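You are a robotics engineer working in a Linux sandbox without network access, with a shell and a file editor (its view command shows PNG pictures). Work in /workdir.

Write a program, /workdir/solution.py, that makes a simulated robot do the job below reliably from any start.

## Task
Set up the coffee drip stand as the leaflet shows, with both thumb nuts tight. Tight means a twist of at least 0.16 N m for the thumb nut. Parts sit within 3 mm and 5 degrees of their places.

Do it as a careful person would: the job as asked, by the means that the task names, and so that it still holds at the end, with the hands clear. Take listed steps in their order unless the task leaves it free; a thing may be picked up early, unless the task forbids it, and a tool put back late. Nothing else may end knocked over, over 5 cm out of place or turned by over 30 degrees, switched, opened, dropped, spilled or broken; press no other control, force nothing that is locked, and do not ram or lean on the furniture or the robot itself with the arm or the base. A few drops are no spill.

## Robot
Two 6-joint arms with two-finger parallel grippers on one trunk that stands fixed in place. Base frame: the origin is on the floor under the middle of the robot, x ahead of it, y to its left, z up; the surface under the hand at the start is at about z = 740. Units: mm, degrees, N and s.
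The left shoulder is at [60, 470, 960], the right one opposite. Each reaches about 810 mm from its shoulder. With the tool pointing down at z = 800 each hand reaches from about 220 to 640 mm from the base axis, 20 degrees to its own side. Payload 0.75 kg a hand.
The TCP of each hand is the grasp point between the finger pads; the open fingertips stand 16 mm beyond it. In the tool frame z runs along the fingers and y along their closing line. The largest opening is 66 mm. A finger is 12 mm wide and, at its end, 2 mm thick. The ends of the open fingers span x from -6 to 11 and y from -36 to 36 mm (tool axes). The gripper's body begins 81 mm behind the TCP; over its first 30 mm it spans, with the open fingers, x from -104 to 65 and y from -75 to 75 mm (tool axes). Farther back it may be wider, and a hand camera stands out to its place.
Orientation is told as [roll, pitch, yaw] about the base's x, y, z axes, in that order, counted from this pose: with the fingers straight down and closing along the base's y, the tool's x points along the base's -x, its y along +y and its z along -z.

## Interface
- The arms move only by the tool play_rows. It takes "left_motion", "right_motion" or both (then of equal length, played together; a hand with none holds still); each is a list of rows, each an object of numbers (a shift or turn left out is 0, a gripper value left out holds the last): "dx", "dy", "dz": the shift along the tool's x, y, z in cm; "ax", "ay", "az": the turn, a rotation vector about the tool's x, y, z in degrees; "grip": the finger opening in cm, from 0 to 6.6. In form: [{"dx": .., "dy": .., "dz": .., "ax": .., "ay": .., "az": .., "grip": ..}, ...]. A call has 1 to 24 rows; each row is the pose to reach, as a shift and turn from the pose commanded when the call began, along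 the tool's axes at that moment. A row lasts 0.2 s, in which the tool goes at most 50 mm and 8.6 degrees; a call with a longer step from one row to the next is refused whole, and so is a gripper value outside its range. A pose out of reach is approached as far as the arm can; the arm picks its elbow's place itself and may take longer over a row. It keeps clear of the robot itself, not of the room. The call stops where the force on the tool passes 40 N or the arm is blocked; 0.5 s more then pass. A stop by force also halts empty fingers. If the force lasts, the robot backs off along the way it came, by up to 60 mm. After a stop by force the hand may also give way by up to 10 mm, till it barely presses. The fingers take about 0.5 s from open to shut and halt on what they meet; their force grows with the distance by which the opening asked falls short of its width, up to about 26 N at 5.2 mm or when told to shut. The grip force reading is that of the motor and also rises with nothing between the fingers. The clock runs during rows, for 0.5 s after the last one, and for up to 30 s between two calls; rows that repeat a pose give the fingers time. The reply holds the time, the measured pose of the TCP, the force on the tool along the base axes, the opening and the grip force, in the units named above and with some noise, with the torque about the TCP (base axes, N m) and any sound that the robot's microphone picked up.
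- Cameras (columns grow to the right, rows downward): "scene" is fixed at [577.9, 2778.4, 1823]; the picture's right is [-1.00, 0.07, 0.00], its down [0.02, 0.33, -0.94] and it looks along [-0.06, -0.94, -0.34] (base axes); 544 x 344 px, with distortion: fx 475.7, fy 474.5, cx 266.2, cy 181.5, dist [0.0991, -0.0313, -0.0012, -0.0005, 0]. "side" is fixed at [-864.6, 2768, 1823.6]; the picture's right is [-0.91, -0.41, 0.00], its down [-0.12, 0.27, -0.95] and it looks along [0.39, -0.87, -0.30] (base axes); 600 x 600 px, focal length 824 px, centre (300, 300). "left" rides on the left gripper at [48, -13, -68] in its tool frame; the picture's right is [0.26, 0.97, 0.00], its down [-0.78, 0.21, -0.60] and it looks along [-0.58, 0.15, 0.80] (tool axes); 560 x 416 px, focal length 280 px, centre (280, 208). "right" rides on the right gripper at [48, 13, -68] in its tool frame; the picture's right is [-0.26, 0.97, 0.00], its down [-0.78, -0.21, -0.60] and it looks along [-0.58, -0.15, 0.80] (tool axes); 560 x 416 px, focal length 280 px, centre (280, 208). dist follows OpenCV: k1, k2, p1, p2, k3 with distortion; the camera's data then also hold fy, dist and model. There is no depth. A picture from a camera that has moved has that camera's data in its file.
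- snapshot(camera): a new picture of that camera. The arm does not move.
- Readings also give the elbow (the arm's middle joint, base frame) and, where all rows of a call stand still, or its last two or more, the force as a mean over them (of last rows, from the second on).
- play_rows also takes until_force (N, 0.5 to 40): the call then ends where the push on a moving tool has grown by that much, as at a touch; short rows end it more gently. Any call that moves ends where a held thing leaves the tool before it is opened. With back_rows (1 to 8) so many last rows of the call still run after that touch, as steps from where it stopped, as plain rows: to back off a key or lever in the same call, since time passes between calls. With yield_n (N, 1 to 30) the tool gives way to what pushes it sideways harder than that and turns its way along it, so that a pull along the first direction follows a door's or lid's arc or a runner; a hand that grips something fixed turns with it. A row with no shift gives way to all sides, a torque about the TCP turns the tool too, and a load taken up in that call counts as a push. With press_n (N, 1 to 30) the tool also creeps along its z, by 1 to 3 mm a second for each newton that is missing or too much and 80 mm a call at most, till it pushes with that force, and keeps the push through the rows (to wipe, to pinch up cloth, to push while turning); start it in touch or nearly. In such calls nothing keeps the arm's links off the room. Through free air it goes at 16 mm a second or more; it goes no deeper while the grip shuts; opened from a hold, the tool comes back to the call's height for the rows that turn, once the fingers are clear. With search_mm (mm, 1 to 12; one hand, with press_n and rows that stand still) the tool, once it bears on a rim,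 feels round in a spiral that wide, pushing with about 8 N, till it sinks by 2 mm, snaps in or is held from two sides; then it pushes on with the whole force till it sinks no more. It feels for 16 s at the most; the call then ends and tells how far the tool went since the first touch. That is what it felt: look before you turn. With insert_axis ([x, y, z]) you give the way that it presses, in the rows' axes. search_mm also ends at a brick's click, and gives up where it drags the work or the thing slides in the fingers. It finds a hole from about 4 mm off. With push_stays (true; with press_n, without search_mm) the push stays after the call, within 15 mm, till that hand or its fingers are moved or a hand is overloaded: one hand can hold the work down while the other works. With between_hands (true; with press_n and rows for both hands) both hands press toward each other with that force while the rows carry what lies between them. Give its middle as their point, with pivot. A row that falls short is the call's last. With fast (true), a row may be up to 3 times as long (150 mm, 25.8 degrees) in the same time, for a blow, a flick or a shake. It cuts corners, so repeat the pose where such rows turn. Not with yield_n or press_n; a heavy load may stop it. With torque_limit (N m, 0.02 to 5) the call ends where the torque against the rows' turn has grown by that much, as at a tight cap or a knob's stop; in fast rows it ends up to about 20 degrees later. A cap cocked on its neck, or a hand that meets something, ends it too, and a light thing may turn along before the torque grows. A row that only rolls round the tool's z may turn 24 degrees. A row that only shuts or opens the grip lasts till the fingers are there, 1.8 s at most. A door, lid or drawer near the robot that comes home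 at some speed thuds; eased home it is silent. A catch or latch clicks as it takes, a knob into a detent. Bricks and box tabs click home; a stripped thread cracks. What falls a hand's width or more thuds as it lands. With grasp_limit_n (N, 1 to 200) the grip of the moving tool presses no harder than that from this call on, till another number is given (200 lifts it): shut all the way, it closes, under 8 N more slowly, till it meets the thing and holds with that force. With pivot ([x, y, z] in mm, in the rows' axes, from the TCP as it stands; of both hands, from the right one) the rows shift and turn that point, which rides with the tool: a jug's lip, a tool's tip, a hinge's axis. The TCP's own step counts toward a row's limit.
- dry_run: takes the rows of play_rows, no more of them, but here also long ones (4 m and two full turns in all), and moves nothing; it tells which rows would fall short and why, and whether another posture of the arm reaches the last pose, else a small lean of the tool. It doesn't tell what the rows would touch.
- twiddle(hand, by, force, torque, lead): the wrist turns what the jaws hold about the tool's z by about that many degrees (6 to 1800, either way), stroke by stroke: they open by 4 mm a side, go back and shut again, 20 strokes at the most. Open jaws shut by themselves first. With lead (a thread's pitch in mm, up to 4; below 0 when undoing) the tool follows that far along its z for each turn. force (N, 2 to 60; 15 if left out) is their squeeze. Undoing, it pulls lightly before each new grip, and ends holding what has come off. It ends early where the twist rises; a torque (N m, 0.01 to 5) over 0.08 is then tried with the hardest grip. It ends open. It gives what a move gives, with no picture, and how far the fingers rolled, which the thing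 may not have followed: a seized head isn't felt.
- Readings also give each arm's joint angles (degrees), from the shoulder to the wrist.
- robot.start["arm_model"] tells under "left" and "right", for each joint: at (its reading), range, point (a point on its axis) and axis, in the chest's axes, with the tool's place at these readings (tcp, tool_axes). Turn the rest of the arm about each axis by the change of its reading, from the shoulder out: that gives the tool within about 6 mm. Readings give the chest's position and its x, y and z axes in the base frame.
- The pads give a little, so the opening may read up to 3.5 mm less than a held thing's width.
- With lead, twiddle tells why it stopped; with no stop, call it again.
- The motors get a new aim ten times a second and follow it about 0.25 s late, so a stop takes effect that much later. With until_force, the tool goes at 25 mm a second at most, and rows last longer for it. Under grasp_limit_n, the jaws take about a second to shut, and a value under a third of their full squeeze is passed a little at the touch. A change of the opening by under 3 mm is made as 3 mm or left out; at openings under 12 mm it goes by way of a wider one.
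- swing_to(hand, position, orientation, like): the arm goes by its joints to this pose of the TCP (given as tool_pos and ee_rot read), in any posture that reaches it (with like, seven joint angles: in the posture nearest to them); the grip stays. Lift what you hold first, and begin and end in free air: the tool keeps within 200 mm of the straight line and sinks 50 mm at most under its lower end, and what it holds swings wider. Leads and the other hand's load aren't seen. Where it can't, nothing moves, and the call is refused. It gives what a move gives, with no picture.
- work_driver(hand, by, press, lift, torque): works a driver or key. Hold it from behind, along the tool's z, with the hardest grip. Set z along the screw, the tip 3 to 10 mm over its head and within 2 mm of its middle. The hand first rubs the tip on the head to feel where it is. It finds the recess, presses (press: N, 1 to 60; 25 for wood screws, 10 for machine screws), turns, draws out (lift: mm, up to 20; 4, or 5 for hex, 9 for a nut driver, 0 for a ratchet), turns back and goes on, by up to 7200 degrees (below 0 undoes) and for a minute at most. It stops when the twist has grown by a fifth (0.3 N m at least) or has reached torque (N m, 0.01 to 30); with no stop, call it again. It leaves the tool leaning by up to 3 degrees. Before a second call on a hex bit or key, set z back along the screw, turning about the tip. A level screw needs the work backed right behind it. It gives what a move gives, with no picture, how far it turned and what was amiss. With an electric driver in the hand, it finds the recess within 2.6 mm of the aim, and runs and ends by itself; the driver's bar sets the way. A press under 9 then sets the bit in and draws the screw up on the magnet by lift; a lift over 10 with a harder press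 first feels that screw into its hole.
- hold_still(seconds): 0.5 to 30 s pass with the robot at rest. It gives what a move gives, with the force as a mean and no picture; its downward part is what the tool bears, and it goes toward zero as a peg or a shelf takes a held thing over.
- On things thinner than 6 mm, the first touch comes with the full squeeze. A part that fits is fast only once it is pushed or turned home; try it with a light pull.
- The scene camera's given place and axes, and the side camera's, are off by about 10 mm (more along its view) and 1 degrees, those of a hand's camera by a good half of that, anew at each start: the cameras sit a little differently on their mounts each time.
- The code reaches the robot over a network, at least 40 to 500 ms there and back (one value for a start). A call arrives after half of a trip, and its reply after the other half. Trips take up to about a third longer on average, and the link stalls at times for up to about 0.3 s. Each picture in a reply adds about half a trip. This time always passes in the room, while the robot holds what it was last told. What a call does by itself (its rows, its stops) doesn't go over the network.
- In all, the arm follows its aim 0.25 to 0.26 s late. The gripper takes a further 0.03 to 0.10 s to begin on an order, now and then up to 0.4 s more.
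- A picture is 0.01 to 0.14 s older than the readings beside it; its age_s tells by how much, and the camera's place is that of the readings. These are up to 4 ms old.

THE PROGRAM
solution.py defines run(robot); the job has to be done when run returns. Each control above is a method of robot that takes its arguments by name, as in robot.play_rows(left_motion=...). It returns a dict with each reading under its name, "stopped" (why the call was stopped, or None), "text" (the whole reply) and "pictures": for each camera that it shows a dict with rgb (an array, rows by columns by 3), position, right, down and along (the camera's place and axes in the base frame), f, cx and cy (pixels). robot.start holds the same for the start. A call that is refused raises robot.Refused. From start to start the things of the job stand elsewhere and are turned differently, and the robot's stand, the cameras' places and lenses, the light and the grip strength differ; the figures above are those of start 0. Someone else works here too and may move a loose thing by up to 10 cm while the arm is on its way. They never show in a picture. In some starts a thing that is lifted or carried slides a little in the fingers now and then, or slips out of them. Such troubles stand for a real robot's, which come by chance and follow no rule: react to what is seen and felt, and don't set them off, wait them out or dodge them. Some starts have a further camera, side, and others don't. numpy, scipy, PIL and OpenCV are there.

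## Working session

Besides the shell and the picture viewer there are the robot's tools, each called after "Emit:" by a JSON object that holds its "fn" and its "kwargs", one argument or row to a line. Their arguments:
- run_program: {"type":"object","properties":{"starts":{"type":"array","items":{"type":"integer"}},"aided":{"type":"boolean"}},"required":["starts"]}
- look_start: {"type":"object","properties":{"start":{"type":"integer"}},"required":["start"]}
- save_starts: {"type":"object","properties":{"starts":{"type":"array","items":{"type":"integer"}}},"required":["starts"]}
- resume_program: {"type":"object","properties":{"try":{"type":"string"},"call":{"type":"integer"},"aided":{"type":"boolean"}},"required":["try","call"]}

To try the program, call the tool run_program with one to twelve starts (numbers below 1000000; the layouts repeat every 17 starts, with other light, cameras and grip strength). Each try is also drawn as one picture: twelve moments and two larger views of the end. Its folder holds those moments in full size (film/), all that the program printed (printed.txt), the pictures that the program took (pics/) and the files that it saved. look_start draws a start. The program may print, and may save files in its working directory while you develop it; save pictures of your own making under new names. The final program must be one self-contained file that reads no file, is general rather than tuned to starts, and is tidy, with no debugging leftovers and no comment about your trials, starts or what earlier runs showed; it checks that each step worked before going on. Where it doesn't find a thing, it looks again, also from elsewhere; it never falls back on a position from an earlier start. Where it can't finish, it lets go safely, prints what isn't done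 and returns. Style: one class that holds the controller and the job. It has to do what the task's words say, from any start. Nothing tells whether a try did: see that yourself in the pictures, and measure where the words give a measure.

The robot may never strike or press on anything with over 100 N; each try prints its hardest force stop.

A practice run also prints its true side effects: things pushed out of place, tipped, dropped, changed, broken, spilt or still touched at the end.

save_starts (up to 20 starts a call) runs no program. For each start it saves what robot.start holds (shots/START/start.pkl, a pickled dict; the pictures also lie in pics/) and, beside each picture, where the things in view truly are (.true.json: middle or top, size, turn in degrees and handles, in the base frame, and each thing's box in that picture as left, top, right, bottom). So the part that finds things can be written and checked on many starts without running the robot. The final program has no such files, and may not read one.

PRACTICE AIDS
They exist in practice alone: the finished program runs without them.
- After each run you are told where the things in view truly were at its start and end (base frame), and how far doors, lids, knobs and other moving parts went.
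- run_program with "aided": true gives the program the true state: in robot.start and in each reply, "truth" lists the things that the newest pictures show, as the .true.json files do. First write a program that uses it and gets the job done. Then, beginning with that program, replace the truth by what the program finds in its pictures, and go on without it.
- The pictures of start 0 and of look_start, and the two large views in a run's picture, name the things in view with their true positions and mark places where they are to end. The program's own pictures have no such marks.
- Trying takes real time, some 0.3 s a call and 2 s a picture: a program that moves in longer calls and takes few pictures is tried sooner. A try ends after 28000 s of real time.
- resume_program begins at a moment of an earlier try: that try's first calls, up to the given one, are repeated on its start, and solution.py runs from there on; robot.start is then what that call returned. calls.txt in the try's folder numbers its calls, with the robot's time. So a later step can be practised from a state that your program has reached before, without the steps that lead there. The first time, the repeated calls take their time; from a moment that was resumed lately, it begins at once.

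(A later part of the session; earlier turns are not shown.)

```bash
cd /workdir && cat src/l_handling.py src/z_run.py
```

```text
    # ------------------------------------------------------------ taking and putting

    def reach_for(self, arm, thing, grip, width, room):
        """Brings the open fingers round a part, looking at it on the way."""
        self.park(self.other(arm))
        self.tried = thing.pose @ grip
        self.travel(arm, self.standoff(arm, self.tried, opened(width, room)), opened(width, room))
        for way in (22, 0):
            if not thing.placed:
                self.loosen(thing, spread(.5, 1))
            quality = self.look(arm, thing)
            if quality is not None and quality < GOOD_FIT - .08 * min(self.setbacks, 2) - .1 * (way == 0) and not thing.placed:
                self.forget(thing)
                raise RuntimeError('the %s is not where it was' % thing.kind)
            T = thing.pose @ grip
            if self.blocked(arm, thing, T, width, room):
                raise RuntimeError('the grip on the %s is blocked' % thing.kind)
            self.settle(arm, backed(T, way), 3 if way else 1)
        if norm(delta(T, self.tool(arm))[:3]) > 4.5 + self.setbacks:
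            raise RuntimeError('the fingers are held up at the %s' % thing.kind)

    def holds(self, arm, width):
        return max(width - 6, 1) < arm.width < width + 4

    def centre(self, thing, grip):
        """Takes in that the closing fingers have centred a part and turned it square to their pads."""
        self.loosen(thing, spread([.7, 2, .7], 3))
        A, information = np.zeros((6, len(self.cov))), np.diag(spread([1e3, .5, 1e3], [2.5, 1e3, 1.5]) ** -2)
        A[:, thing.states] = lever(-thing.pose[:3, 3])
        self.correct(A, information, information @ delta(np.eye(4), thing.pose @ grip))

    def take(self, plan):
        arm, thing = plan.arm, plan.thing
        self.reach_for(arm, thing, plan.grip, plan.width, 7)
        self.set_grip(arm, 0)
        if not self.holds(arm, plan.width):
            self.loosen(thing, spread(3, 4))
            raise RuntimeError('the fingers missed the %s' % thing.kind)
        self.hand_over(thing, arm)
        thing.pose = inv(plan.held) @ plan.grip @ thing.pose
        self.centre(thing, plan.held)
        thing.width = arm.width
        self.move(arm, shifted(self.tool(arm), rise_of(thing.kind) * UP), 8)

    def check_load(self, arm):
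        """Makes sure that the load is still in the fingers, and sees how it sits there."""
        if not self.holds(arm, arm.load.width):
            raise RuntimeError('the %s slipped' % arm.load.kind)
        self.loosen(arm.load, .3 * IN_HAND)
        self.look(arm, arm.load)

    def way_in(self, arm, seat):
        """The cost of seating the load as it is held, the turn of its symmetry for that, and the height for letting go."""
        thing, spins, choices = arm.load, GRIPS[arm.load.kind].spins, []
        for drop, more in self.drops(seat):
            T = shifted(self.seat_pose(seat), drop * UP) @ spins @ inv(thing.pose)
            costs = np.minimum(self.holding_costs(arm, thing, T, arm.width, 3.5), self.holding_costs(arm, thing, T, arm.width, 3.5, chosen=True) + 12)
            choices += [(cost + more, turned_by, drop) for cost, turned_by in zip(costs, spins)]
        return min(choices, key=lambda choice: choice[0])

    def put(self, arm, seat):
        """Seats the load, lets go and checks the result."""
        thing, helper = arm.load, self.other(arm)
        self.check_load(arm)

        def goal(height):
            return shifted(self.seat_pose(seat) @ turned_by, height * UP) @ inv(thing.pose)

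        for attempt in range(3):
            cost, turned_by, drop = self.way_in(arm, seat)
            if not np.isfinite(cost):
                raise RuntimeError('the %s cannot be seated as it is held' % thing.kind)
            self.tried = goal(drop)
            if norm(delta(goal(seat.depth + 15), self.tool(arm)) / spread(40, 15)) > 1:
                self.park(helper)
                self.travel(arm, goal(seat.depth + 28))
            self.settle(arm, goal(seat.depth + 15), 4)
            self.check_load(arm)
            self.watch(helper, thing, seat, goal(drop), .35 if seat.final else 2.5)
            if not self.blocked(arm, thing, goal(drop), arm.width, 3.5):
                self.settle(arm, goal(seat.depth + 5), max(.8, seat.room / 2))
                if self.work_in(arm, seat, goal, drop):
                    break
            self.move(arm, shifted(self.tool(arm), (seat.depth + 15 - self.off_seat(thing, seat)[Z]) * UP), 8, free=False)
            self.loosen(thing, 2 * IN_HAND)
            self.stir(1.5)
        else:
            raise RuntimeError('the %s does not go in' % thing.kind)
        if 1.1 < seat.room < 5:
            self.settle(arm, shifted(goal(drop), self.evening_out(seat)), .8, free=False)
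        self.release(arm, seat, drop)
        if seat.final:
            self.confirm(arm, thing, seat)

    def evening_out(self, seat):
        """A shift within a seat that halves how far the seat is off its place over the base."""
        x, y, _ = carry(inv(self.base.pose), self.seat_pose(seat)[:3, 3])
        return self.base.pose[:3, :2] @ np.clip(np.array([-x, CUP_Y * round(y / CUP_Y) - y]) / 2, -seat.room / 2, seat.room / 2)

    def rub(self, arm, goal, radius):
        """Presses toward a tool pose, going round it in a level circle on the way. A long load is also wagged."""
        if radius:
            angles = np.linspace(0, 4 * np.pi, 25)
            reach = radius * np.minimum(1, np.minimum(angles, angles[::-1]) / 1.5)
            middle = pose(self.where(arm.load)[:3, 3])
            wag = middle @ spin(reach * np.sin(1.5 * angles) * (arm.load.shape.radius > 90) / 140) @ inv(middle)
            self.drive(arm, self.joints_for(arm, np.r_[shifted(wag @ goal, reach[:, None] * turn(Z, angles)[..., X] + UP), [goal]]), free=False)
            self.stir(.15 * radius)
        else:
            self.move(arm, goal, 4, free=False)

    def work_in(self, arm, seat, goal, floor):
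        """Lowers the load into its seat. Where it is held up, it is rubbed round in growing circles."""
        radius, aside, height = 0, np.zeros(3), self.off_seat(arm.load, seat)[Z]
        while radius < 5:
            before = min(height, seat.depth)
            self.rub(arm, shifted(goal(max(before - 8, floor - 2.5)), aside), radius)
            off = self.off_seat(arm.load, seat)
            height = off[Z]
            if height < floor + max(1.3, seat.depth / 12) + 3 * (floor > 0 or not seat.final):
                return True
            if height < seat.depth - 3:
                aside = (off - np.clip(off, -seat.room, seat.room)) * [1, 1, 0]
            radius = 0 if height < before - 2.5 else radius + 1.5
        return False

    def release(self, arm, seat, drop):
        """Lets go of the load and draws back. The load should come to rest upright; if it was let go leaning, it has to be found again."""
        thing, width = arm.load, opened(arm.width, 4)
        self.set_grip(arm, width)
        if tilt_of(seat.attitude):
            self.forget(thing)
        else:
            self.hand_over(thing, None)
            self.loosen(thing, spread([.5 + drop / 10, .5 + drop / 10, 3 + drop], [2, 2, .5]))
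            rest = shifted(levelled(thing.pose), -self.off_seat(thing, seat)[Z] * UP)
            self.pin(thing, rest, spread([1e3, 1e3, .6], [.6, .6, 1e3]), seat.supports[0])
        self.move(arm, self.standoff(arm, self.tool(arm), width), 12)

    def sits(self, thing, seat):
        """Whether the map has a part in its seat. A narrow seat sets the place by itself; in a wide one it has to be met."""
        off, allowed, grace = self.off_seat(thing, seat), 3, .2 * self.setbacks
        if seat.room > 2.5:
            off, allowed = off - self.evening_out(seat), 1.5 if seat.kind == self.seats[-1].kind else 2
        return norm(off[:2]) < allowed + grace and abs(off[Z]) < 2.4 + grace and tilt_of(thing.pose) < 4 * DEG

    def confirm(self, arm, thing, seat):
        """Checks by sight that a part sits in its seat, from new places while there is doubt."""
        quality = max(self.look(eye, thing) or 0 for eye in (arm, self.other(arm)))
        for eye, enough in ((arm, CLEAR_FIT), (self.other(arm), .5), (arm, GOOD_FIT)):
            if quality > enough and self.sits(thing, seat):
                break
            self.loosen(thing, spread(1, 1))
            self.park(self.other(eye))
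            T, _ = self.vantage(eye, thing, seat, self.tool(self.other(eye)))
            if T is not None:
                self.travel(eye, T, OPEN)
                quality = max(quality, self.look(eye, thing) or 0)
        if quality < .25 and not thing.placed:
            self.forget(thing)
            raise RuntimeError('the %s is not in its seat' % thing.kind)
        if not self.sits(thing, seat):
            raise RuntimeError('the %s sits askew' % thing.kind)
        thing.placed, seat.part = True, thing
        rest = shifted(levelled(thing.pose), -self.off_seat(thing, seat))
        self.pin(thing, rest, spread([seat.room, seat.room, .6], [.6, .6, 1e3]), seat.supports[0])

    # ------------------------------------------------------------ screwing

    def strokes_for(self, nut, seat):
        """The arm that turns a nut best, and its grips on the nut from the start of a stroke to its end."""
        grips, lengths = GRIPS['nut'], np.arange(1, 11)
        costs = self.grip_costs(nut, self.seat_pose(seat), 6, [grips.cost < 4] * 2) + grips.cost[:, None]
        worst = np.maximum.accumulate([np.roll(costs, k, -1) for k in (0, *lengths)])[1:] + (40 / lengths)[:, None, None, None]
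        if not np.isfinite(worst.min()):
            raise RuntimeError('no hand can turn the nut')
        k, a, g, s = np.unravel_index(worst.argmin(), worst.shape)
        return self.arms[a], spin((s - np.arange(2 * lengths[k] + 1) / 2) * 2 * np.pi / len(grips.spins)) @ grips.pose[g]

    def stroke(self, arm, seat, grips):
        """Turns the nut once and goes back with open fingers. Gives the angle and whether the twist stopped it."""
        nut, width = seat.part, GRIPS['nut'].width[0]
        axis = pose(nut.pose[:3, 3], self.seat_pose(seat)[:3, :3])
        self.settle(arm, axis @ grips[0], 1.6)
        self.set_grip(arm, 0)
        if not self.holds(arm, width):
            raise RuntimeError('the fingers missed the nut')
        start = self.tool(arm)
        ran = self.drive(arm, self.joints_for(arm, shifted(axis, -1.5 * UP) @ grips[1:]), free=False, torque_limit=TWIST)
        angle = -delta(self.tool(arm), start)[5]
        self.set_grip(arm, opened(width, 6))
        nut.pose = shifted(nut.pose, -UP * min(PITCH * angle / (2 * np.pi), max(self.off_seat(nut, seat)[Z], 0)))
        self.loosen(nut, spread([.1, .1, .2], 0))
        passed = np.argmin(norm((axis @ grips)[:, :3, Y] - self.tool(arm)[:3, Y]))
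        self.drive(arm, self.joints_for(arm, axis @ grips[passed::-1]))
        return angle, not ran

    def tighten(self, seat):
        """Runs a nut down its stud until the twist has stopped three strokes in close succession."""
        nut, turned = seat.part, 0
        arm, grips = self.strokes_for(nut, seat)
        grip = inv(pose(R=nut.pose[:3, :3])) @ pose(R=self.seat_pose(seat)[:3, :3]) @ grips[0]
        self.reach_for(arm, nut, grip, GRIPS['nut'].width[0], 6)
        while seat.stops < 2.2:
            angle, stopped = self.stroke(arm, seat, grips[:9] if seat.stops else grips)
            seat.stops = seat.stops + 1 if stopped else max(seat.stops - .25, 0)
            turned += angle
            if turned > 2 * np.pi * (RUN + 3) / PITCH:
                raise RuntimeError('the nut does not tighten')
        self.move(arm, self.standoff(arm, self.tool(arm), arm.width), 12)
        self.stir(2)
        self.loosen(nut, spread([.2, .2, 2], 0))
        self.confirm(arm, nut, seat)
        seat.tight = True

    # ------------------------------------------------------------ the job

    def recover(self):
        """After a setback: gets the hands clear, and puts down or gives up for lost what they held."""
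        self.stir(2.5)
        for arm in self.arms:
            if arm.load and not self.holds(arm, arm.load.width):
                self.mind_fall(arm.load)
            if arm.load:
                self.set_down(arm)
            else:
                self.set_grip(arm, opened(arm.width, 5))
                if self.pose_cost(arm, self.tool(arm)[None], arm.width, self.obstacles(), extra=10)[0] > 1:
                    self.move(arm, self.standoff(arm, self.tool(arm), arm.width), 12)

    def mind_fall(self, thing):
        """A part that has fallen is to be sought, and the beakers that it may have knocked are to be checked again."""
        self.forget(thing)
        for seat in self.seats:
            if seat.kind == 'beaker' and seat.part and norm((seat.part.pose - thing.pose)[:2, 3]) < thing.shape.radius + 60:
                self.loosen(seat.part, spread(2, 2))
                seat.part.placed, seat.part = False, None

    def set_down(self, arm):
        """Puts the load on a free spot: upright if that can be done, else leaning as it is held."""
        spots, W = self.free_spots(arm.load, 60), self.where(arm.load)
        if all(np.isinf(self.way_in(arm, spot)[0]) for spot in spots):
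            for spot in spots:
                spot.drop = 15
                lean_on(spot, arm.load.shape, (inv(levelled(W)) @ W)[:3, :3])
        self.put(arm, min(spots, key=lambda spot: self.way_in(arm, spot)[0]))

    def persist(self, step, done, tries, needed=True):
        """Repeats a step until its aim is reached, getting clear after each setback."""
        self.setbacks, self.shunned, trouble = 0, [], None
        for _ in range(tries):
            if done():
                return
            try:
                if trouble:
                    self.recover()
                trouble = None
                step()
            except self.mishaps as error:
                self.setbacks, trouble = self.setbacks + 1, error
                self.shunned += [] if self.tried is None else [self.tried]
                self.report(error)
            self.tried = None
        if needed and not done():
            raise RuntimeError(trouble or 'too many moves were needed')

    def report(self, trouble):
        print('setback:', trouble)

    def carry_out(self, plan):
        if np.isinf(plan.cost):
            self.forget(plan.thing)
            raise RuntimeError('no grip takes the %s to its place' % plan.thing.kind)
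        self.take(plan)
        self.put(plan.arm, plan.seat)

    def shut_in(self):
        return [thing for thing in self.loose_parts() if thing.shape.radius < 90 and behind_stand(inv(self.board) @ thing.pose)]

    def prepare(self):
        """Completes the map, and brings forward a part that the stand would shut in."""
        self.review()
        for kind in COUNTS:
            self.seek(kind)
        for thing in self.shut_in()[:1]:
            self.carry_out(self.plans_aside(thing)[0])

    def prepared(self):
        return not (self.shut_in() or any(map(self.missing, COUNTS)) or any(thing.misfits > 1 for thing in self.loose_parts()))

    def empty_seats(self):
        """The empty seats of the earliest step that has any."""
        empty = [seat for seat in self.seats if not seat.part]
        return [seat for seat in empty if seat.kind == empty[0].kind]

    def fit_next(self):
        """Brings a part nearer to an empty seat, or only checks it if it seems to sit there already."""
        seats = self.empty_seats()
        kind = seats[0].kind
        self.seek(kind, [self.seat_pose(seat) for seat in seats])
        self.review()
        for thing in self.parts(kind):
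            for seat in seats:
                if not thing.placed and self.sits(thing, seat):
                    return self.confirm(self.arms[int(thing.pose[Y, 3] < 0)], thing, seat)
        self.carry_out(self.plan(kind, seats))

    def do_step(self, kind):
        seats = self.seats_for(kind)
        self.seats += seats
        self.persist(self.fit_next, lambda: not self.empty_seats(), 9 + 4 * len(seats))
        for seat in seats if kind == 'nut' else []:
            seat.place, seat.stops, seat.tight = seat.place - RUN * UP, 0, False
            self.persist(lambda: self.tighten(seat), lambda: seat.tight, 5)

    def let_go(self):
        """Leaves both hands empty and clear of the work, as far as that can be done."""
        for step in (self.recover, self.recover, *(lambda arm=arm: self.park(arm) for arm in self.arms)):
            try:
                step()
            except self.mishaps as error:
                self.report(error)

    def assemble(self):
        left = list(STEPS)
        try:
            self.persist(self.survey, lambda: len(self.things) > 1, 3)
            self.persist(self.prepare, self.prepared, 7, needed=False)
            while left:
                self.do_step(left[0])
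                left.pop(0)
        except RuntimeError as error:
            print('Not done: %s. The reason: %s.' % (', '.join(left), error))
        self.let_go()


def run(robot):
    DripStand(robot).assemble()
```

```bash
cd /workdir && cat src/k_seats.py src/i_survey.py
```

```text
    # ------------------------------------------------------------ seats, and choosing grips for them

    def seats_for(self, kind):
        support, places, height, depth, room, drop = STEPS[kind]
        groups = [self.parts(support)] if kind == 'bridge' else [[thing] for thing in self.parts(support)]
        return [Record(kind=kind, supports=group, place=np.array([0, along, height]), attitude=np.eye(3), depth=depth, room=room,
                       drop=drop, final=True, part=None) for group in groups for along in places]

    def free_spots(self, thing, count):
        """Where a part can be put down, the spots that both arms reach best first. The bridge serves as a shelf for long parts."""
        if thing.kind == 'bridge':
            return [make_spot(self.base, RAILS)]
        shelf = [make_spot(bridge, [0, y, 12]) for bridge in self.parts('bridge') for y in (0, -45, 45) if thing.shape.radius > 90]
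        x, y, yaw = self.dice.uniform([*BOARD[0], -np.pi], [*BOARD[1], np.pi], (2500, 3)).T
        W = pose(np.c_[x, y, 0 * x], turn(Z, yaw))
        rim = carry(W, thing.shape.points[::1 + len(thing.shape.points) // 80])
        inside = (beyond_board(rim).max(1) < -4) & ~behind_stand(W)
        W, rim, yaw = self.board @ W[inside], carry(self.board, rim[inside]), yaw[inside]
        rim[..., Z] = np.maximum(rim[..., Z], BOARD_Z + 8)
        gap = gaps(self.obstacles(thing), rim, 25).min(1)
        reach = np.max([norm(W[:, :3, 3] - shoulder(side)) for side in (1, -1)], 0) + self.dice.uniform(0, 80, len(W)) - 2 * gap
        return shelf + [make_spot(self.base, carry(inv(self.base.pose), W[k, :3, 3]), yaw[k]) for k in reach.argsort() if gap[k] > 7][:count]

    def seat_pose(self, seat):
        """Where a part is to sit, by what is known of its supports."""
        entry = [carry(support.pose, seat.place + seat.depth * UP) for support in seat.supports]
        R = levelled(seat.supports[0].pose)[:3, :3] @ seat.attitude
        if len(entry) == 2:
            x, y, _ = entry[1] - entry[0]
            R = turn(Z, np.arctan2(-x, y))
        return pose(np.mean(entry, 0) - seat.depth * UP, R)

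    def off_seat(self, thing, seat):
        return self.where(thing)[:3, 3] - self.seat_pose(seat)[:3, 3]

    def drops(self, seat):
        """The heights over a seat at which its part may be let go, with their costs."""
        return [(drop, drop / 4) for drop in np.arange(0, seat.drop + 1, 5)]

    def put_costs(self, thing, seat, take):
        """The cost of leaving a part in its best turn, for the grips that are promising by the costs of taking it."""
        grips, wanted = GRIPS[thing.kind], promising(thing.kind, take)
        costs = [self.grip_costs(thing, shifted(self.seat_pose(seat), drop * UP), 3.5, wanted) + cost for drop, cost in self.drops(seat)]
        return np.min(costs, (0, 3))[:, np.arange(len(grips.cost)) % grips.square, None]

    def take_costs(self, thing, W, put=None):
        """The cost of taking a part at W, for all grips or for those that are promising by the costs of leaving it."""
        cost = GRIPS[thing.kind].cost[:, None]
        wanted = np.ones((2, len(cost))) if put is None else promising(thing.kind, put + cost)
        return self.grip_costs(thing, W, 7, wanted) + cost

    def best_grip(self, thing, costs, seat):
        grips, (a, g, s) = GRIPS[thing.kind], np.unravel_index(costs.argmin(), costs.shape)
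        grip, held = grips.spins[s] @ grips.pose[[g, g % grips.square]]
        return Record(cost=costs.min(), thing=thing, arm=self.arms[a], grip=grip, held=held, width=grips.width[g], seat=seat)

    def loose_parts(self):
        return [thing for thing in self.things if thing.kind in STEPS and not thing.placed]

    def plans_aside(self, thing):
        """Moves that take a part to a free spot, the easiest first."""
        take = self.take_costs(thing, thing.pose)
        plans = [self.best_grip(thing, take + self.put_costs(thing, spot, take), spot) for spot in self.free_spots(thing, 75)[::3]]
        return sorted(plans, key=lambda plan: plan.cost)

    def cost_with(self, thing, seat, other, T):
        """The cost of taking a part straight to its seat if another part stood at T."""
        stays, other.pose = other.pose, T
        take = self.take_costs(thing, thing.pose)
        cost, other.pose = (take + self.put_costs(thing, seat, take)).min(), stays
        return cost

    def plans_for_room(self, thing, seat, worth):
        """Moves that clear a neighbour out of a part's way, if the part's own move then costs less than worth."""
        for other in self.loose_parts():
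            movable = other is not thing and other.kind not in HOLDERS and other.shape.radius < 90
            if movable and self.cost_with(thing, seat, other, shifted(other.pose, -1000 * UP)) < worth:
                for plan in self.plans_aside(other)[:8]:
                    plan.cost += 4 + self.cost_with(thing, seat, other, self.seat_pose(plan.seat))
                    yield plan

    def plans_to_tip(self, thing, take):
        """Moves that turn a fallen part toward upright as far as a hand can, and let it drop the rest of the way."""
        for spot in self.free_spots(thing, 80):
            tilt = self.dice.uniform(10 * DEG, min(tilt_of(thing.pose) - 40 * DEG, 95 * DEG))
            lean_on(spot, thing.shape, turn(X, tilt))
            yield self.best_grip(thing, take + self.put_costs(thing, spot, take) + 12 + tilt / (5 * DEG), spot)

    def plan(self, kind, seats):
        """The next move for a kind of part: into the hardest of its seats, or to a spot from which it can get there."""
        things = [thing for thing in self.parts(kind) if not thing.placed]
        if not things:
            raise RuntimeError('no %s was found' % kind)
        takes = [self.take_costs(thing, thing.pose) for thing in things]
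        puts = [self.put_costs(things[0], seat, np.zeros_like(takes[0])) for seat in seats]
        costs = np.minimum([[(take + put).min() for put in puts] for take in takes], 20) + [1e-3 * min(put.min(), 20) for put in puts]
        i, j = max(zip(*linear_sum_assignment(costs)), key=lambda pair: costs[pair])
        thing, take, put = things[i], takes[i], puts[j]
        plan = self.best_grip(thing, take + put, seats[j])
        for k, spot in enumerate(self.free_spots(thing, 150) if plan.cost > 6 else []):
            staged = self.best_grip(thing, take + self.put_costs(thing, spot, take) + 4, spot)
            if staged.cost + put.min() < plan.cost:
                staged.cost += (self.take_costs(thing, self.seat_pose(spot), put) + put).min()
                plan = cheapest(plan, staged)
            if k > 20 and plan.cost < 6 + k / 5:
                break
        if plan.cost > 25 and tilt_of(thing.pose) > 60 * DEG:
            plan = cheapest(plan, *self.plans_to_tip(thing, take))
        if plan.cost > 12:
            plan = cheapest(plan, *self.plans_for_room(thing, seats[j], min(plan.cost - 5, 30)))
        return plan

    # ------------------------------------------------------------ one hand watching the other

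    def doubt(self, thing, seat, cov):
        """How far a part may be off its seat, at both its ends, for all that is known."""
        W, own, total = self.seat_pose(seat), self.sensitivity(thing), 0
        for end, support in zip((-1, 1), (seat.supports[0], seat.supports[-1])):
            offset = end * W[:3, Y] * thing.shape.high[Y] * (thing.shape.high[Y] > 50)
            A = lever(offset) @ own - lever(W[:3, 3] + seat.depth * UP + offset - support.pose[:3, 3]) @ self.sensitivity(support)
            total += np.diag(A @ cov @ A.T) @ [1, 1, .15, 200, 200, 0] / 4
        return np.sqrt(total)

    def foreseen_doubt(self, arm, q, thing, seat):
        """The doubt that would be left after a picture from these joint readings."""
        other, camera, bodies, cov = self.other(arm), self.tool(arm, q) @ arm.mount, self.bodies(), self.cov.copy()
        view = Record(lens=arm.lens, free=finger_free(arm.lens, arm.mount, OPEN))
        cover_balls(view, camera, *arm_balls(other.side, self.tool(other), other.width)[:2])
        cov[arm.states[18:], arm.states[18:]] += ARM_ERRORS[18:] ** 2
        for k, shown in enumerate(self.things):
            wanted = shown.kind in ('base', 'bridge') or any(shown is part for part in (thing, *seat.supports))
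            edges = visible_edges(view, camera, bodies, k) if wanted else Record(points=[])
            if len(edges.points) and edges.weights.sum() > 15:
                information = weigh(edge_slopes(arm.lens, camera, bodies[k][1], edges), .5 * edges.weights, 0)[0]
                A = self.sensitivity(shown) - self.tool_sensitivity(arm, q, bodies[k][1][:3, 3])
                cov = self.gain(cov, A, np.linalg.solve(np.eye(6) + information @ MODEL_ERROR, information))[1]
        return self.doubt(thing, seat, cov)

    def vantage(self, arm, thing, seat, seated):
        """A pose from which a free hand best sees a part and its seat, and the doubt that it would leave."""
        other, W = self.other(arm), self.seat_pose(seat)
        heading, lean, distance, along = self.dice.uniform([-150 * DEG, -20 * DEG, 130, -1], [150 * DEG, 65 * DEG, 300, 1], (1500, 4)).T
        T = viewing_pose(arm.mount, W[:3, 3] + (seat.depth + 10) * UP + np.outer(along, W[:3, Y]) * thing.shape.high[Y], distance, heading, lean)
        cost = strain(self.joints_for(arm, T))
        T, cost = T[cost < 2], cost[cost < 2]
        cost += self.pose_cost(arm, T, OPEN, self.obstacles(), extra=20)
        centres, radii, _ = arm_balls(arm.side, T, OPEN)
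        for at in (self.tool(other), seated, backed(seated, 70)):
            cost += crowding((ball_gaps(centres, arm_balls(other.side, at, other.width, other.load)) - radii).min(1) / 45)
        T, cost = T[cost < 2][:40], cost[cost < 2][:40]
        doubts = np.array([self.foreseen_doubt(arm, q, thing, seat) for q in self.joints_for(arm, T)])
        return min(zip(T, doubts, doubts * (1 + .08 * cost)), key=lambda choice: choice[2], default=(None, np.inf))[:2]

    def watch(self, arm, thing, seat, seated, enough):
        """Looks at a part and its seat with a free hand until little doubt is left or no more can be learnt."""
        for _ in range(2):
            doubt = self.doubt(thing, seat, self.cov)
            T, left = self.vantage(arm, thing, seat, seated) if doubt > enough else (None, np.inf)
            if left > .8 * doubt:
                break
            self.travel(arm, T, OPEN)
            self.look(arm, thing)

    # ------------------------------------------------------------ finding things

    def best_views(self, views, shape, T):
        """The three views that show a pose best, and how much of it they show together."""
        spots = carry(T, shape.points[::8])
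        seen = [project(view.lens, view.camera, spots) for view in views]
        shares = np.array([((depth > 15) & uncovered(view, pixels)).mean() for view, (pixels, depth) in zip(views, seen)])
        best = np.argsort(shares ** 3 / [norm(spots[0] - view.camera[:3, 3]) ** 2 for view in views])[:-4:-1]
        return [views[k] for k in best], shares[best].sum()

    def fit_guess(self, shape, T, views, others, patches):
        """Fits a part from a rough guess of its pose. The quality is marked down for wrong colours, scant sight and lack of a footing."""
        for size in (4, 1.5):
            about = swaying(shape, T, size)
            fit = align([(view, view.camera) for view in views[:1 if shape.radius > 90 else 3]], others + [(shape, T)], len(others), about @ about.T)
            T = fit.pose
            if fit.quality < .15:
                break
        fit.quality = (fit.quality - .3 * ramp(backing(patches, shape, T)[1], .25, .05)) * (fit.count > 15)
        if self.base:
            gap = abs(gaps([(FIXTURES, self.board), *others], carry(T, shape.points), 40).min()) - shape.radius / 20
            on_counter = carry(inv(self.board) @ T, shape.middle)[X] > COUNTER_EDGE
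            fit.quality *= ramp(self.best_views(views, shape, T)[1], .4, .8) * ramp(gap, 14, 5) * on_counter
        fit.shape, fit.merit = shape, (fit.quality - .3) * np.sqrt(fit.count)
        return fit

    def fit_best(self, groups, views, others):
        """The best fit from groups of guesses about one part, each a shape and its poses."""
        shape, T = groups[0][0], groups[0][1][0]
        views = self.best_views(views, shape, T)[0]
        patches = [colour_patch(view, others, carry(T, shape.middle), 1.25 * shape.radius + 20) for view in views]
        starts = [sorted(((*backing(patches, shape, T), shape, T) for T in poses), key=lambda start: -start[0]) for shape, poses in groups]
        starts.sort(key=lambda group: -group[0][0])
        fits = [self.fit_guess(shape, T, views, others, patches) for group in starts for total, mean, shape, T in group[:2]
                if total > .55 * starts[0][0][0] and mean > .05]
        if starts[0][0][1] > 0 and all(fit.quality < CLEAR_FIT for fit in fits):
            fits += [self.fit_guess(shape, climb(patches, shape, T), views, others, patches) for (*_, shape, T), *_ in starts[:3]]
        best = max(fits, key=lambda fit: fit.merit, default=Record(quality=0))
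        if .3 < best.quality < CLEAR_FIT and shape.radius < 20:
            fits = [self.fit_guess(shape, T, views, others, patches) for T in tumbled(shape, best.pose)]
            best = max(best, *fits, key=lambda fit: fit.merit)
        return best

    def guesses_at(self, kind, key, point, yaw):
        """All the ways in which a part may rest on what lies under a point."""
        eye = point + 50 * UP
        floor = eye[Z] - min(trace(self.obstacles(), eye, -UP[None])[0][0], 150)
        tilts = (0, 18, *RESTS[kind]) if kind in RESTS else (0, 10, 25) if self.base else (0,)
        return ([(SHAPES[kind], guesses(SHAPES[kind], key, tilt, point, yaw, floor)) for tilt in tilts]
                + [(IN_HOLDER[kind], guesses(IN_HOLDER[kind], key, 0, point, yaw, floor)) for name in IN_HOLDER if name == kind])

    def find(self, kind, views, count=1, hints=(), least=GOOD_FIT):
        """Fits of parts of a kind that the views show and the map lacks, best first. Hints are poses to try as well."""
        shape, known, fits, found = SHAPES[kind], self.bodies(), [], []
        weights = [unexplained(view, known, GUISES[kind][0].colour) for view in views]
        levels = [(WORKTOP, BOARD_Z)] + [(ON_BRIDGE, bridge.pose[Z, 3] + 12) for bridge in self.parts('bridge') if bridge.placed]
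        for region, level in levels:
            for guise in GUISES[kind]:
                for score, point, yaw in colour_seeds(guise, views, weights, self.board[:2, 3], region, level, count + 3):
                    clear = [(fit.shape, fit.pose) for fit in fits if fit.quality > CLEAR_FIT]
                    if score > .1 and len(clear) < count:
                        fits.append(self.fit_best(self.guesses_at(kind, guise.key, point, yaw), views, known + clear))
        fits += [self.fit_best([(shape, [T])], views, known) for T in hints]
        for fit in sorted((fit for fit in fits if fit.quality > least), key=lambda fit: -fit.quality):
            taken = [other.pose for other in found + self.parts(kind)]
            if all(norm((fit.pose - T)[:3] @ [*shape.middle, 1]) > 1.4 * shape.high[X] for T in taken):
                found.append(fit)
        return found[:count]

    def view_of(self, arm, point, heading, distance=340):
        """Takes a picture of a point from above, as nearly along a heading and from a distance as there is room for."""
        lean, aside, farther = np.reshape(np.meshgrid(range(-5, 60, 5), range(-60, 61, 20), (0, 40, 80, 130)), (3, -1))
        T = viewing_pose(arm.mount, np.array(point, float), distance + farther, (heading + aside) * DEG, lean * DEG)
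        cost = strain(self.joints_for(arm, T)) + self.pose_cost(arm, T, OPEN, self.obstacles(), extra=20)
        if np.isfinite(cost.min()):
            self.travel(arm, T[(cost + (lean / 20) ** 2 + (aside / 10) ** 2 + farther / 15).argmin()], OPEN)
        return self.snap(arm)

    def glance(self, place, aside, distance):
        """Takes a picture of a place with the nearer hand, and corrects the map by it."""
        arm = self.arms[int(place[Y] < 0)]
        self.park(self.other(arm))
        x, y, _ = place - shoulder(arm.side)
        view = self.view_of(arm, place, np.arctan2(y, x) / DEG + aside + self.dice.uniform(-20, 20), distance)
        self.absorb(view)
        return view

    def look(self, arm, suspect=None):
        """Takes a picture and corrects the map by it. Gives how well the suspect fits, or None if it is out of view."""
        view = self.snap(arm)
        fits = self.absorb(view, suspect=suspect)
        for thing in self.loose_parts():
            if id(thing) in fits and not thing.holder and self.prominence(view, thing) > .06:
                thing.misfits = (thing.misfits + 1) * (fits[id(thing)] < .25)
        return fits.get(id(suspect))

    def first_views(self, arm):
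        """Looks at the middle of the counter until the camera's place on the hand and the stand's base are known."""
        views = []
        for x, y, heading in ((510, -20, -25), (400, 50, -5), (560, 120, 0), (480, -90, -40), (620, 0, -30)):
            views.append(self.view_of(arm, [x, y * arm.side, BOARD_Z], heading * arm.side))
            if len(views) > 1:
                arm.mount, quality = fit_mount(views, arm.mount)
                for view in views:
                    self.absorb(view, [])
                    for fit in [] if self.things else self.find('base', [view]):
                        if fit.quality > .55:
                            self.base = self.add_thing('base', pose([*fit.pose[:2, 3], BOARD_Z]), spread([12, 12, .3], [.02, .02, 1.5]))
                if self.things and quality > .65:
                    break
        if not self.things:
            raise RuntimeError("the stand's base is not in sight")
        for view in views:
            self.absorb(view)
        self.board = self.base.pose
        return views

    def survey(self):
        """Maps the base and all loose parts. Those that lean are marked for a closer look."""
        views = []
        for arm in self.arms:
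            self.park(arm)
        for arm in self.arms:
            views += self.first_views(arm)
            for x, y, heading in SIGHTS:
                views.append(self.view_of(arm, carry(self.base.pose, np.array([x, y * arm.side, 0])), heading * arm.side))
                self.absorb(views[-1])
            self.park(arm)
        self.board = self.base.pose
        for kind in COUNTS:
            self.adopt(kind, self.find(kind, views, self.missing(kind)), views)
        for thing in self.loose_parts():
            thing.misfits = 2 * (tilt_of(thing.pose) > 8 * DEG)

    def parts(self, kind):
        return [thing for thing in self.things if thing.kind == kind]

    def examine(self, kind, T):
        """Looks at a likely part closely from several sides, and adds it to the map if it is there."""
        shape = SHAPES[kind]
        views = [self.glance(carry(T, shape.middle), aside, 160 + 1.5 * shape.radius) for aside in (-40, 0, 40)]
        self.adopt(kind, self.find(kind, views, 1, [T]), views)

    def seek(self, kind, hints=()):
        """Looks for the parts of a kind that the map lacks: where one was last, then all over the counter."""
        places, views = [carry(self.board, np.array([x, y * side, 0])) for side in (1, -1) for x, y, _ in [*SIGHTS, (-120, 40, 0)]], []
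        if kind in self.lost:
            near, hints = carry(self.lost[kind], SHAPES[kind].middle), [self.lost[kind], *hints]
            places = [near, near, *sorted(places, key=lambda place: norm(place - near))]
        for place in places:
            if self.missing(kind):
                views.append(self.glance(place, 0, 300))
                for fit in self.find(kind, views[-3:], self.missing(kind), hints, .3):
                    self.examine(kind, fit.pose)
        self.lost.pop(kind, None)

    def missing(self, kind):
        return COUNTS[kind] - len(self.parts(kind))

    def review(self):
        """Finds again what has been lost, and what the pictures no longer show where the map has it."""
        for kind in list(self.lost):
            self.seek(kind)
        for thing in self.loose_parts():
            if thing.misfits > 1:
                self.forget(thing)
                self.seek(thing.kind)

    def adopt(self, kind, fits, views):
        """Adds parts to the map, with what they stand in."""
        things = [self.add_thing(kind, fit.pose, spread(4, 4)) for fit in fits]
        for thing, fit in zip(things, fits):
            if fit.shape is not thing.shape and len(self.parts(HOLDERS[kind])) < COUNTS[kind]:
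                holder = self.add_thing(HOLDERS[kind], fit.pose, spread(20, 20))
                self.pin(holder, fit.pose, spread(.6, [.6, .6, 2]), thing)
        for view in views:
            self.absorb(view, things)
        for thing in things:
            self.bed(thing)
        return things

    def bed(self, thing):
        """Takes in that a part on the board, away from its edges, lies in one of its ways of resting."""
        tilt, hinge = tilt_of(thing.pose), unit(np.cross(UP, thing.pose[:3, Z]))
        miss = min((rest * DEG - tilt for rest in (0, *RESTS.get(thing.kind, ()))), key=abs)
        middle = pose(carry(thing.pose, thing.shape.middle))
        T = nudge(middle, np.r_[0, 0, 0, miss * hinge]) @ inv(middle) @ thing.pose
        height = carry(T, thing.shape.points)[:, Z].min() - BOARD_Z - RAILS[Z] * (thing.kind == 'bridge')
        inside = beyond_board(carry(inv(self.board), middle[:3, 3])) < -6
        if inside and abs(height) < 10 and abs(miss) < np.clip(320 / thing.shape.radius, 5, 20) * DEG:
            self.pin(thing, shifted(T, -height * UP), spread([1e3, 1e3, .3], [.4, .4, 1e3]), self.base)
```

```bash
cd /workdir && cat src/g_filter.py; cat dev/trace.py dev/full.py dev/drops.py
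```

```text
    # ------------------------------------------------------------ where things are

    def add_states(self, deviations):
        first = len(self.cov)
        self.cov = np.pad(self.cov, (0, len(deviations)))
        self.cov[first:, first:] = np.diag(deviations ** 2)
        return np.arange(first, len(self.cov))

    def add_thing(self, kind, T, deviations):
        thing = Record(kind=kind, shape=SHAPES[kind], pose=T, holder=None, states=self.add_states(deviations),
                       placed=kind == 'base', misfits=0)
        self.things.append(thing)
        return thing

    def reset(self, thing, T, deviations):
        """Forgets what was known of a thing's pose."""
        thing.pose = inv(self.tool(thing.holder)) @ T if thing.holder else T
        self.cov[thing.states] = self.cov[:, thing.states] = 0
        self.loosen(thing, deviations)

    def loosen(self, thing, deviations):
        """A thing may have moved by so much: about its origin, or if it is held, about the grip and along the tool's axes."""
        A = lever(thing.pose[:3, 3] * bool(thing.holder)) * deviations
        self.cov[np.ix_(thing.states, thing.states)] += A @ A.T

    def stir(self, shift):
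        """The stand may have been pushed a little, with all that sits on it."""
        A = np.zeros((len(self.cov), 6))
        for thing in self.things:
            if thing.placed:
                A[thing.states] = lever(thing.pose[:3, 3] - self.base.pose[:3, 3]) * spread([shift, shift, 0], [0, 0, shift / 3])
        self.cov += A @ A.T

    def forget(self, thing):
        """Takes a thing off the map. It is to be sought again, first where it would have come down."""
        self.hand_over(thing, None)
        self.things = [known for known in self.things if known is not thing]
        sunk = shifted(thing.pose, np.outer(np.arange(0, 400, 2.), -UP))
        self.lost[thing.kind] = sunk[np.argmax(gaps(self.obstacles(), carry(sunk, thing.shape.points[::4]), 2).min(1) < 1)]

    def tool(self, arm, q=None):
        """The true pose of the tool at some joint readings."""
        q = arm.q if q is None else q
        offsets, sag, flange, slack = arm.errors.reshape(4, 6)
        T = forward(arm.side, q + offsets + sag * sagging(arm.side, q)) @ nudge(np.eye(4), flange)
        return pose(T[..., :3, 3] + slack[:3], Rotation.from_rotvec(slack[3:]).as_matrix() @ T[..., :3, :3])

    def joints_for(self, arm, T):
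        """The joint readings at which the tool truly has these poses."""
        offsets, sag, flange, slack = arm.errors.reshape(4, 6)
        T = pose(T[..., :3, 3] - slack[:3], Rotation.from_rotvec(-slack[3:]).as_matrix() @ T[..., :3, :3])
        q = backward(arm.side, T @ inv(nudge(np.eye(4), flange))) - offsets
        return q - sag * sagging(arm.side, q)

    def where(self, thing):
        return self.tool(thing.holder) @ thing.pose if thing.holder else thing.pose

    def bodies(self):
        return [(thing.shape, self.where(thing)) for thing in self.things]

    def tool_sensitivity(self, arm, q, point):
        """How a point that rides on the tool moves with the filter's states."""
        T, J, A = self.tool(arm, q), jacobian(arm.side, q + arm.errors[:6]), np.zeros((6, len(self.cov)))
        A[:, arm.states] = lever(point - T[:3, 3]) @ np.c_[J, J * sagging(arm.side, q), axes_of(T), np.eye(6)]
        return A

    def sensitivity(self, thing):
        """How a thing moves with the filter's states."""
        arm = thing.holder
        A = self.tool_sensitivity(arm, arm.q, self.where(thing)[:3, 3]) if arm else np.zeros((6, len(self.cov)))
        A[:, thing.states] = axes_of(self.tool(arm)) if arm else np.eye(6)
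        return A

    def refresh_slack(self, arm, q):
        """The error that the arm's model leaves out is another one in another posture."""
        kept, states = .98 * np.exp(-norm(q - arm.seen_at) / (25 * DEG)), arm.states[18:]
        arm.errors[18:] *= kept
        arm.seen_at = q
        self.cov[states] *= kept
        self.cov[:, states] *= kept
        self.cov[states, states] += (1 - kept ** 2) * ARM_ERRORS[18:] ** 2

    def hand_over(self, thing, holder):
        """From now on the thing rides on this arm's tool, or with None stands by itself."""
        T, A, change = self.where(thing), self.sensitivity(thing), np.eye(len(self.cov))
        if holder:
            self.refresh_slack(holder, holder.q)
            A = axes_of(self.tool(holder)).T @ (A - self.tool_sensitivity(holder, holder.q, T[:3, 3]))
            T = inv(self.tool(holder)) @ T
            holder.load = thing
        if thing.holder:
            thing.holder.load = None
        change[thing.states] = A
        self.cov = change @ self.cov @ change.T
        thing.pose, thing.holder = T, holder

    def gain(self, cov, A, information):
        """Kalman gain for a measurement of the twist A @ states, and the covariance after it."""
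        gain = cov @ A.T @ np.linalg.inv(np.eye(6) + information @ A @ cov @ A.T)
        cov = cov - gain @ information @ A @ cov
        return gain, (cov + cov.T) / 2

    def correct(self, A, information, evidence):
        gain, self.cov = self.gain(self.cov, A, information)
        step = gain @ evidence
        for arm in self.arms:
            arm.errors += step[arm.states]
        for thing in self.things:
            thing.pose = nudge(thing.pose, step[thing.states])

    def pin(self, thing, T, deviations, support=None):
        """Takes in that a thing has about this pose, on a support or in the room."""
        A, information = self.sensitivity(thing), np.diag(deviations ** -2.)
        if support:
            A = A - lever(T[:3, 3] - support.pose[:3, 3]) @ self.sensitivity(support)
        self.correct(A, information, information @ delta(T, self.where(thing)))

    def snap(self, arm):
        self.note(self.robot.hold_still(seconds=.5))
        view = develop(self.robot.snapshot(camera=arm.name)['pictures'][arm.name]['rgb'])
        view.arm, view.q, view.width, view.lens = arm, arm.q, arm.width, arm.lens
        other = self.other(arm)
        view.other_arm = arm_balls(other.side, self.tool(other), other.width)
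        return view

    def camera(self, view):
        return self.tool(view.arm, view.q) @ view.arm.mount

    def absorb(self, view, only=None, suspect=None):
        """Corrects the map and the arm by a picture. Gives the quality of the fit of each thing that should show in it."""
        arm, fits = view.arm, {}
        view.free = finger_free(view.lens, arm.mount, view.width)
        cover_balls(view, self.camera(view), *view.other_arm[:2])
        self.refresh_slack(arm, view.q)
        view.small = halved(view)
        for thing in sorted(self.things if only is None else only, key=lambda thing: (thing is suspect, -self.prominence(view, thing))):
            fit, A = self.match(view, thing)
            if thing is suspect and not thing.placed and fit.count > 12 and fit.quality < CLEAR_FIT and self.follow(view, thing, fit.quality):
                fit, A = self.match(view, thing)
            if fit.count > 12:
                fits[id(thing)] = fit.quality
                if fit.quality > GOOD_FIT:
                    damping = np.linalg.inv(np.eye(6) + fit.information @ MODEL_ERROR)
                    self.correct(A, damping @ fit.information, damping @ fit.evidence)
        view.camera = self.camera(view)
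        return fits

    def match(self, view, thing, T=None, cov=None):
        """Fits a thing in a view, from the map or from a guess. Gives the fit and how it depends on the filter's states."""
        k, bodies, camera = [known is thing for known in self.things].index(True), self.bodies(), self.camera(view)
        A = self.sensitivity(thing) - self.tool_sensitivity(view.arm, view.q, bodies[k][1][:3, 3])
        near = norm(carry(bodies[k][1], thing.shape.middle) - camera[:3, 3]) < 125
        if T is not None:
            bodies[k] = thing.shape, T
        return align([(view.small if near else view, camera)], bodies, k, A @ self.cov @ A.T + MODEL_ERROR if cov is None else cov), A

    def follow(self, view, thing, quality):
        """Tries whether a thing has slid or tipped, and if the view says so, takes it there."""
        T, fits, size = self.where(thing), [], min(1, 60 / thing.shape.radius)
        frame = self.tool(thing.holder) if thing.holder else pose(carry(T, thing.shape.middle))
        freedom = IN_HAND if thing.holder else spread(1, 1.5)
        swings = (-80, -50, -25, 25, 50, 80) if thing.holder and thing.shape.radius < 35 else ()
        for scale, swing in [(2, 0), (6, 0)] + [(4, swing) for swing in swings]:
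            start = frame @ pose(R=turn(Y, swing * DEG)) @ inv(frame) @ T
            grown = np.where(PINCHED & bool(thing.holder), 1, scale) * np.repeat([1, size], 3)
            about = lever(start[:3, 3] - frame[:3, 3]) @ axes_of(frame) * grown * freedom
            rough = self.match(view, thing, start, about @ about.T)[0]
            fits.append(self.match(view, thing, rough.pose, about @ about.T / 9)[0])
        best = max(fits, key=lambda fit: fit.quality * (fit.count > 12))
        if best.quality < max(quality + .2, .55):
            return False
        self.reset(thing, best.pose, 2 * freedom)
        return True

    def prominence(self, view, thing):
        """How much of a thing should show in a view."""
        pixels, depth = project(view.lens, self.camera(view), carry(self.where(thing), thing.shape.points[::8]))
        return ((depth > 15) & uncovered(view, pixels)).mean() * thing.shape.radius / max(depth.mean(), 60)

import pickle, time, traceback
np.set_printoptions(precision=1,suppress=True,linewidth=200)
class Traced(DripStand):
    """dev only: logs what the program does"""
    def __init__(s,robot):
        class R:
            start=robot.start; Refused=robot.Refused
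            def __getattr__(r,n):
                def f(**kw):
                    s.calls+=1
                    try: rep=getattr(robot,n)(**kw)
                    except robot.Refused as e:
                        s.say('  REFUSED',n,e); raise
                    s.last=(n,kw); s.t=rep.get('t',s.t)
                    if 'truth' in rep and n=='snapshot': s.truth=rep['truth']
                    s.raw.append((n,kw,{k:v for k,v in rep.items() if k!='pictures'}))
                    if rep.get('stopped') or 'out of reach' in rep['text']: s.say('  STOP',rep.get('stopped'),'|',rep['text'][:120].replace('\n',' '))
                    snd=[l for l in rep['text'].split('\n') if 'sound' in l.lower() or 'thud' in l or 'heard' in l]
                    if snd: s.say('  SOUND',snd)
                    return rep
                return f
        if len(robot.start.get('pictures',{}))<2:
            R.start=dict(robot.hold_still(seconds=.5),pictures={n:robot.snapshot(camera=n)['pictures'][n] for n in('left','right')})
        s.calls=0; s.t=0; s.raw=[]; s.shots=[]; s.out=open('log.txt','w'); s.truth=None; s.t0=time.process_time(); s.troubles=[]; s.w0=time.time()
        super().__init__(R())
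    def say(s,*a): print(f'{s.calls:4d} {s.t:5.0f}',*a,file=s.out,flush=True)
    def snap(s,arm):
        v=super().snap(arm); v.call=s.calls; return v
    def absorb(s,v,only=None,suspect=None):
        F=super().absorb(v,only,suspect)
        if only is None:
            s.shots.append(dict(call=v.call,arm=v.arm.name,camera=v.camera,mount=v.arm.mount,width=v.width,other=v.other_arm,lens=(v.lens.focal,v.lens.centre),things=[(t.kind,s.where(t),F.get(id(t))) for t in s.things],truth=s.truth))
            txt=' '.join(f"{'*' if t.holder else '?' if t is suspect else ''}{t.kind[:4]}:{F[id(t)]:.2f}" for t in s.things if id(t) in F and (t.holder or t is s.base or t is suspect or (s.seat and any(t is u for u in s.seat.supports))))
            s.say('  look',v.arm.name[0],txt, *[f'| hand {a.load.kind} {delta(a.load.pose,s.held0[a.name])/spread(1,1)}' for a in s.arms if a.load], s.miss())
        return F
    seat=None; held0={}
    def follow(s,view,thing,quality):
        T=s.where(thing); r=super().follow(view,thing,quality)
        if r: s.say('  FOLLOWED',thing.kind,f'{quality:.2f}',delta(s.where(thing),T)/spread(1,1))
        return r
    def miss(s):
        for a in s.arms:
            if a.load and s.seat is not None:
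                return f'| off {s.off_seat(a.load,s.seat)} tilt {tilt_of(s.where(a.load))/DEG:.1f} sd {s.doubt(a.load,s.seat,s.cov):.2f}'
        return ''
    def hand_over(s,thing,holder):
        super().hand_over(thing,holder)
        if holder: s.held0[holder.name]=thing.pose
    def settle(s,arm,goal,*a,**k):
        c=s.calls; r=super().settle(arm,goal,*a,**k); s.say('  settle',s.calls-c,(delta(s.tool(arm),goal)/spread(1,1))[:3]); return r
    def set_grip(s,arm,width,**k):
        T=s.tool(arm); r=super().set_grip(arm,width,**k); s.say(f'  grip {width:.0f} -> {arm.width:.1f} f{s.reply[arm.name+"_finger_force"]} moved',delta(s.tool(arm),T)[:3]); return r
    def plan(s,kind,seats):
        t=time.process_time(); r=super().plan(kind,seats); s.say(f'  plan cpu {time.process_time()-t:.1f}'); return r
    def take(s,plan):
        thing=plan.thing; T=s.where(thing)@plan.grip; s.say('TAKE',thing.kind,plan.arm.name,'SKEW' if norm(delta(plan.grip,plan.held))>.01 else '',f'cost {plan.cost:.1f} at',s.where(thing)[:3,3],f'tilt {tilt_of(thing.pose)/DEG:.0f} grip',(plan.grip@[0,0,10,1])[:3],f'rel {(180-tilt_of(plan.grip)/DEG)*np.sign(1e-6-plan.grip[2,0]):.0f} lean {180-tilt_of(T)/DEG:.0f} heading {np.arctan2(-T[0,1],T[1,1])/DEG:.0f}'); return super().take(plan)
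    def put(s,arm,seat,*a,**k):
        s.seat=seat; thing=arm.load; s.say('PUT',thing.kind,arm.name,s.seat_pose(seat)[:3,3],'' if seat.final else f'TIP {tilt_of(seat.attitude)/DEG:.0f}' if tilt_of(seat.attitude) else 'STAGED')
        try: return super().put(arm,seat,*a,**k)
        finally:
            s.seat=None; s.say('  end off',s.off_seat(thing,seat),f'tilt {tilt_of(s.where(thing))/DEG:.1f}')
    def vantage(s,arm,thing,seat,seated):
        t=time.process_time(); T,d=super().vantage(arm,thing,seat,seated); s.say(f'  vantage {s.doubt(thing,seat,s.cov):.2f}->{d:.2f} cpu {time.process_time()-t:.1f}',None if T is None else T[:3,3]); return T,d
    def rub(s,arm,goal,radius,*a,**k):
        r=super().rub(arm,goal,radius,*a,**k); s.say(f'  rub {radius}',(delta(s.tool(arm),goal)/spread(1,1)),'F',s.reply[arm.name+'_ft_force'],s.miss()); return r
    def stroke(s,arm,seat,*a,**k):
        r=super().stroke(arm,seat,*a,**k); s.say('  STROKE',np.round(r[0]/DEG),r[1:],s.off_seat(seat.part,seat)); return r
    def report(s,trouble):
        if not isinstance(trouble,RuntimeError): s.say('EXC',traceback.format_exc())
        s.say('SETBACK',repr(trouble)); s.troubles.append(f'{s.calls}:{trouble}')
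    def forget(s,thing):
        s.say('  FORGET',thing.kind,s.where(thing)[:3,3],f'misfits {thing.misfits}'); return super().forget(thing)
    def adopt(s,kind,fits,views):
        r=super().adopt(kind,fits,views)
        for t,f in zip(r,fits): s.say('  adopt',kind,f'{f.quality:.2f}',t.pose[:3,3],f'tilt {tilt_of(t.pose)/DEG:.0f}')
        return r
    def examine(s,kind,T):
        s.say('  EXAMINE',kind,carry(T,SHAPES[kind].middle),f'tilt {tilt_of(T)/DEG:.0f}'); return super().examine(kind,T)
    def seek(s,kind,hints=()):
        t=time.process_time(); m=s.missing(kind); r=super().seek(kind,hints)
        if m: s.say(f'  SOUGHT {kind} missing {m}->{s.missing(kind)} cpu {time.process_time()-t:.0f}')
        return r
    def do_step(s,kind):
        s.state(kind); s.dump()
        try: return super().do_step(kind)
        except RuntimeError as e:
            s.say('FAILED',kind,e); s.troubles.insert(0,'FAILED '+kind)
            raise
    def dump(s):
        s.say(f'cpu {time.process_time()-s.t0:.0f} wall {time.time()-s.w0:.0f}')
        pickle.dump(dict(shots=s.shots,raw=s.raw),open('trace.pkl','wb'))
    def state(s,name):
        d=dict(things=[{k:(v.name if k=='holder' and v else v) for k,v in vars(t).items() if k!='shape'} for t in s.things],cov=s.cov,board=s.board,arms=[{k:v for k,v in vars(a).items() if k not in('load','lens')} for a in s.arms],calls=s.calls)
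        pickle.dump(d,open('before_'+name+'.pkl','wb')); s.say('STATE',name)
    def restore(s,d):
        s.things=[Record(**t,shape=SHAPES[t['kind']]) for t in d['things']]; s.cov=d['cov']; s.base=s.things[0]; s.board=d['board']
        for a,b in zip(s.arms,d['arms']): vars(a).update(b)
        for t in s.things:
            if t.holder: t.holder=s.arms[t.holder=='right']; t.holder.load=t; s.held0[t.holder.name]=t.pose
def run(robot):
    j=Traced(robot)
    try: j.assemble()
    except Exception: j.say(traceback.format_exc()); print('CRASH',traceback.format_exc()[-300:])
    j.state('end'); j.dump(); print(f'{j.calls} calls {j.t:.0f}s', *[t[:50] for t in j.troubles[:8]],sep='; ')
class Clumsy(Traced):
    """dev only: practises recovery by letting go of some parts on the way"""
    rate=.22
    def __init__(s,robot):
        super().__init__(robot); key=int(abs(robot.start['left_tool_pos'][0]*10+robot.start['right_tool_pos'][1]*70+robot.start['left_tool_pos'][2]*130))
        s.luck=np.random.default_rng(key); s.clumsy=s.luck.random()<SHARE; s.dropped=[]; s.say('CLUMSY',s.clumsy)
    def travel(s,arm,goal,grip=None):
        if s.clumsy and arm.load and s.seat is not None and not tilt_of(s.seat.attitude) and s.dropped.count(arm.load.kind)<1 and s.luck.random()<dict(bridge=.7,pan=.4,grid=.4).get(arm.load.kind,.16):
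            path=joint_path(arm.side,[arm.q,*s.find_way(arm,goal,arm.width)]); k=int(s.luck.integers(1,len(path)+1)); s.dropped.append(arm.load.kind)
            s.drive(arm,path[:k]); s.say('DROP',arm.load.kind,f'{k}/{len(path)}',s.where(arm.load)[:3,3],f'tilt {tilt_of(s.where(arm.load))/DEG:.0f}')
            s.set_grip(arm,min(arm.width+12,66)); s.robot.hold_still(seconds=.5); s.set_grip(arm,0)
            raise RuntimeError('practice drop of the '+arm.load.kind)
        return super().travel(arm,goal,grip)
def run(robot):
    j=Clumsy(robot)
    try: j.assemble()
    except Exception: j.say(traceback.format_exc()); print('CRASH',traceback.format_exc()[-300:])
    j.state('end'); j.dump(); print(f'{j.calls} calls {j.t:.0f}s drops {j.dropped}', *[t[:40] for t in j.troubles if 'FAIL' in t],len(j.troubles),sep='; ')
SHARE=.6
```

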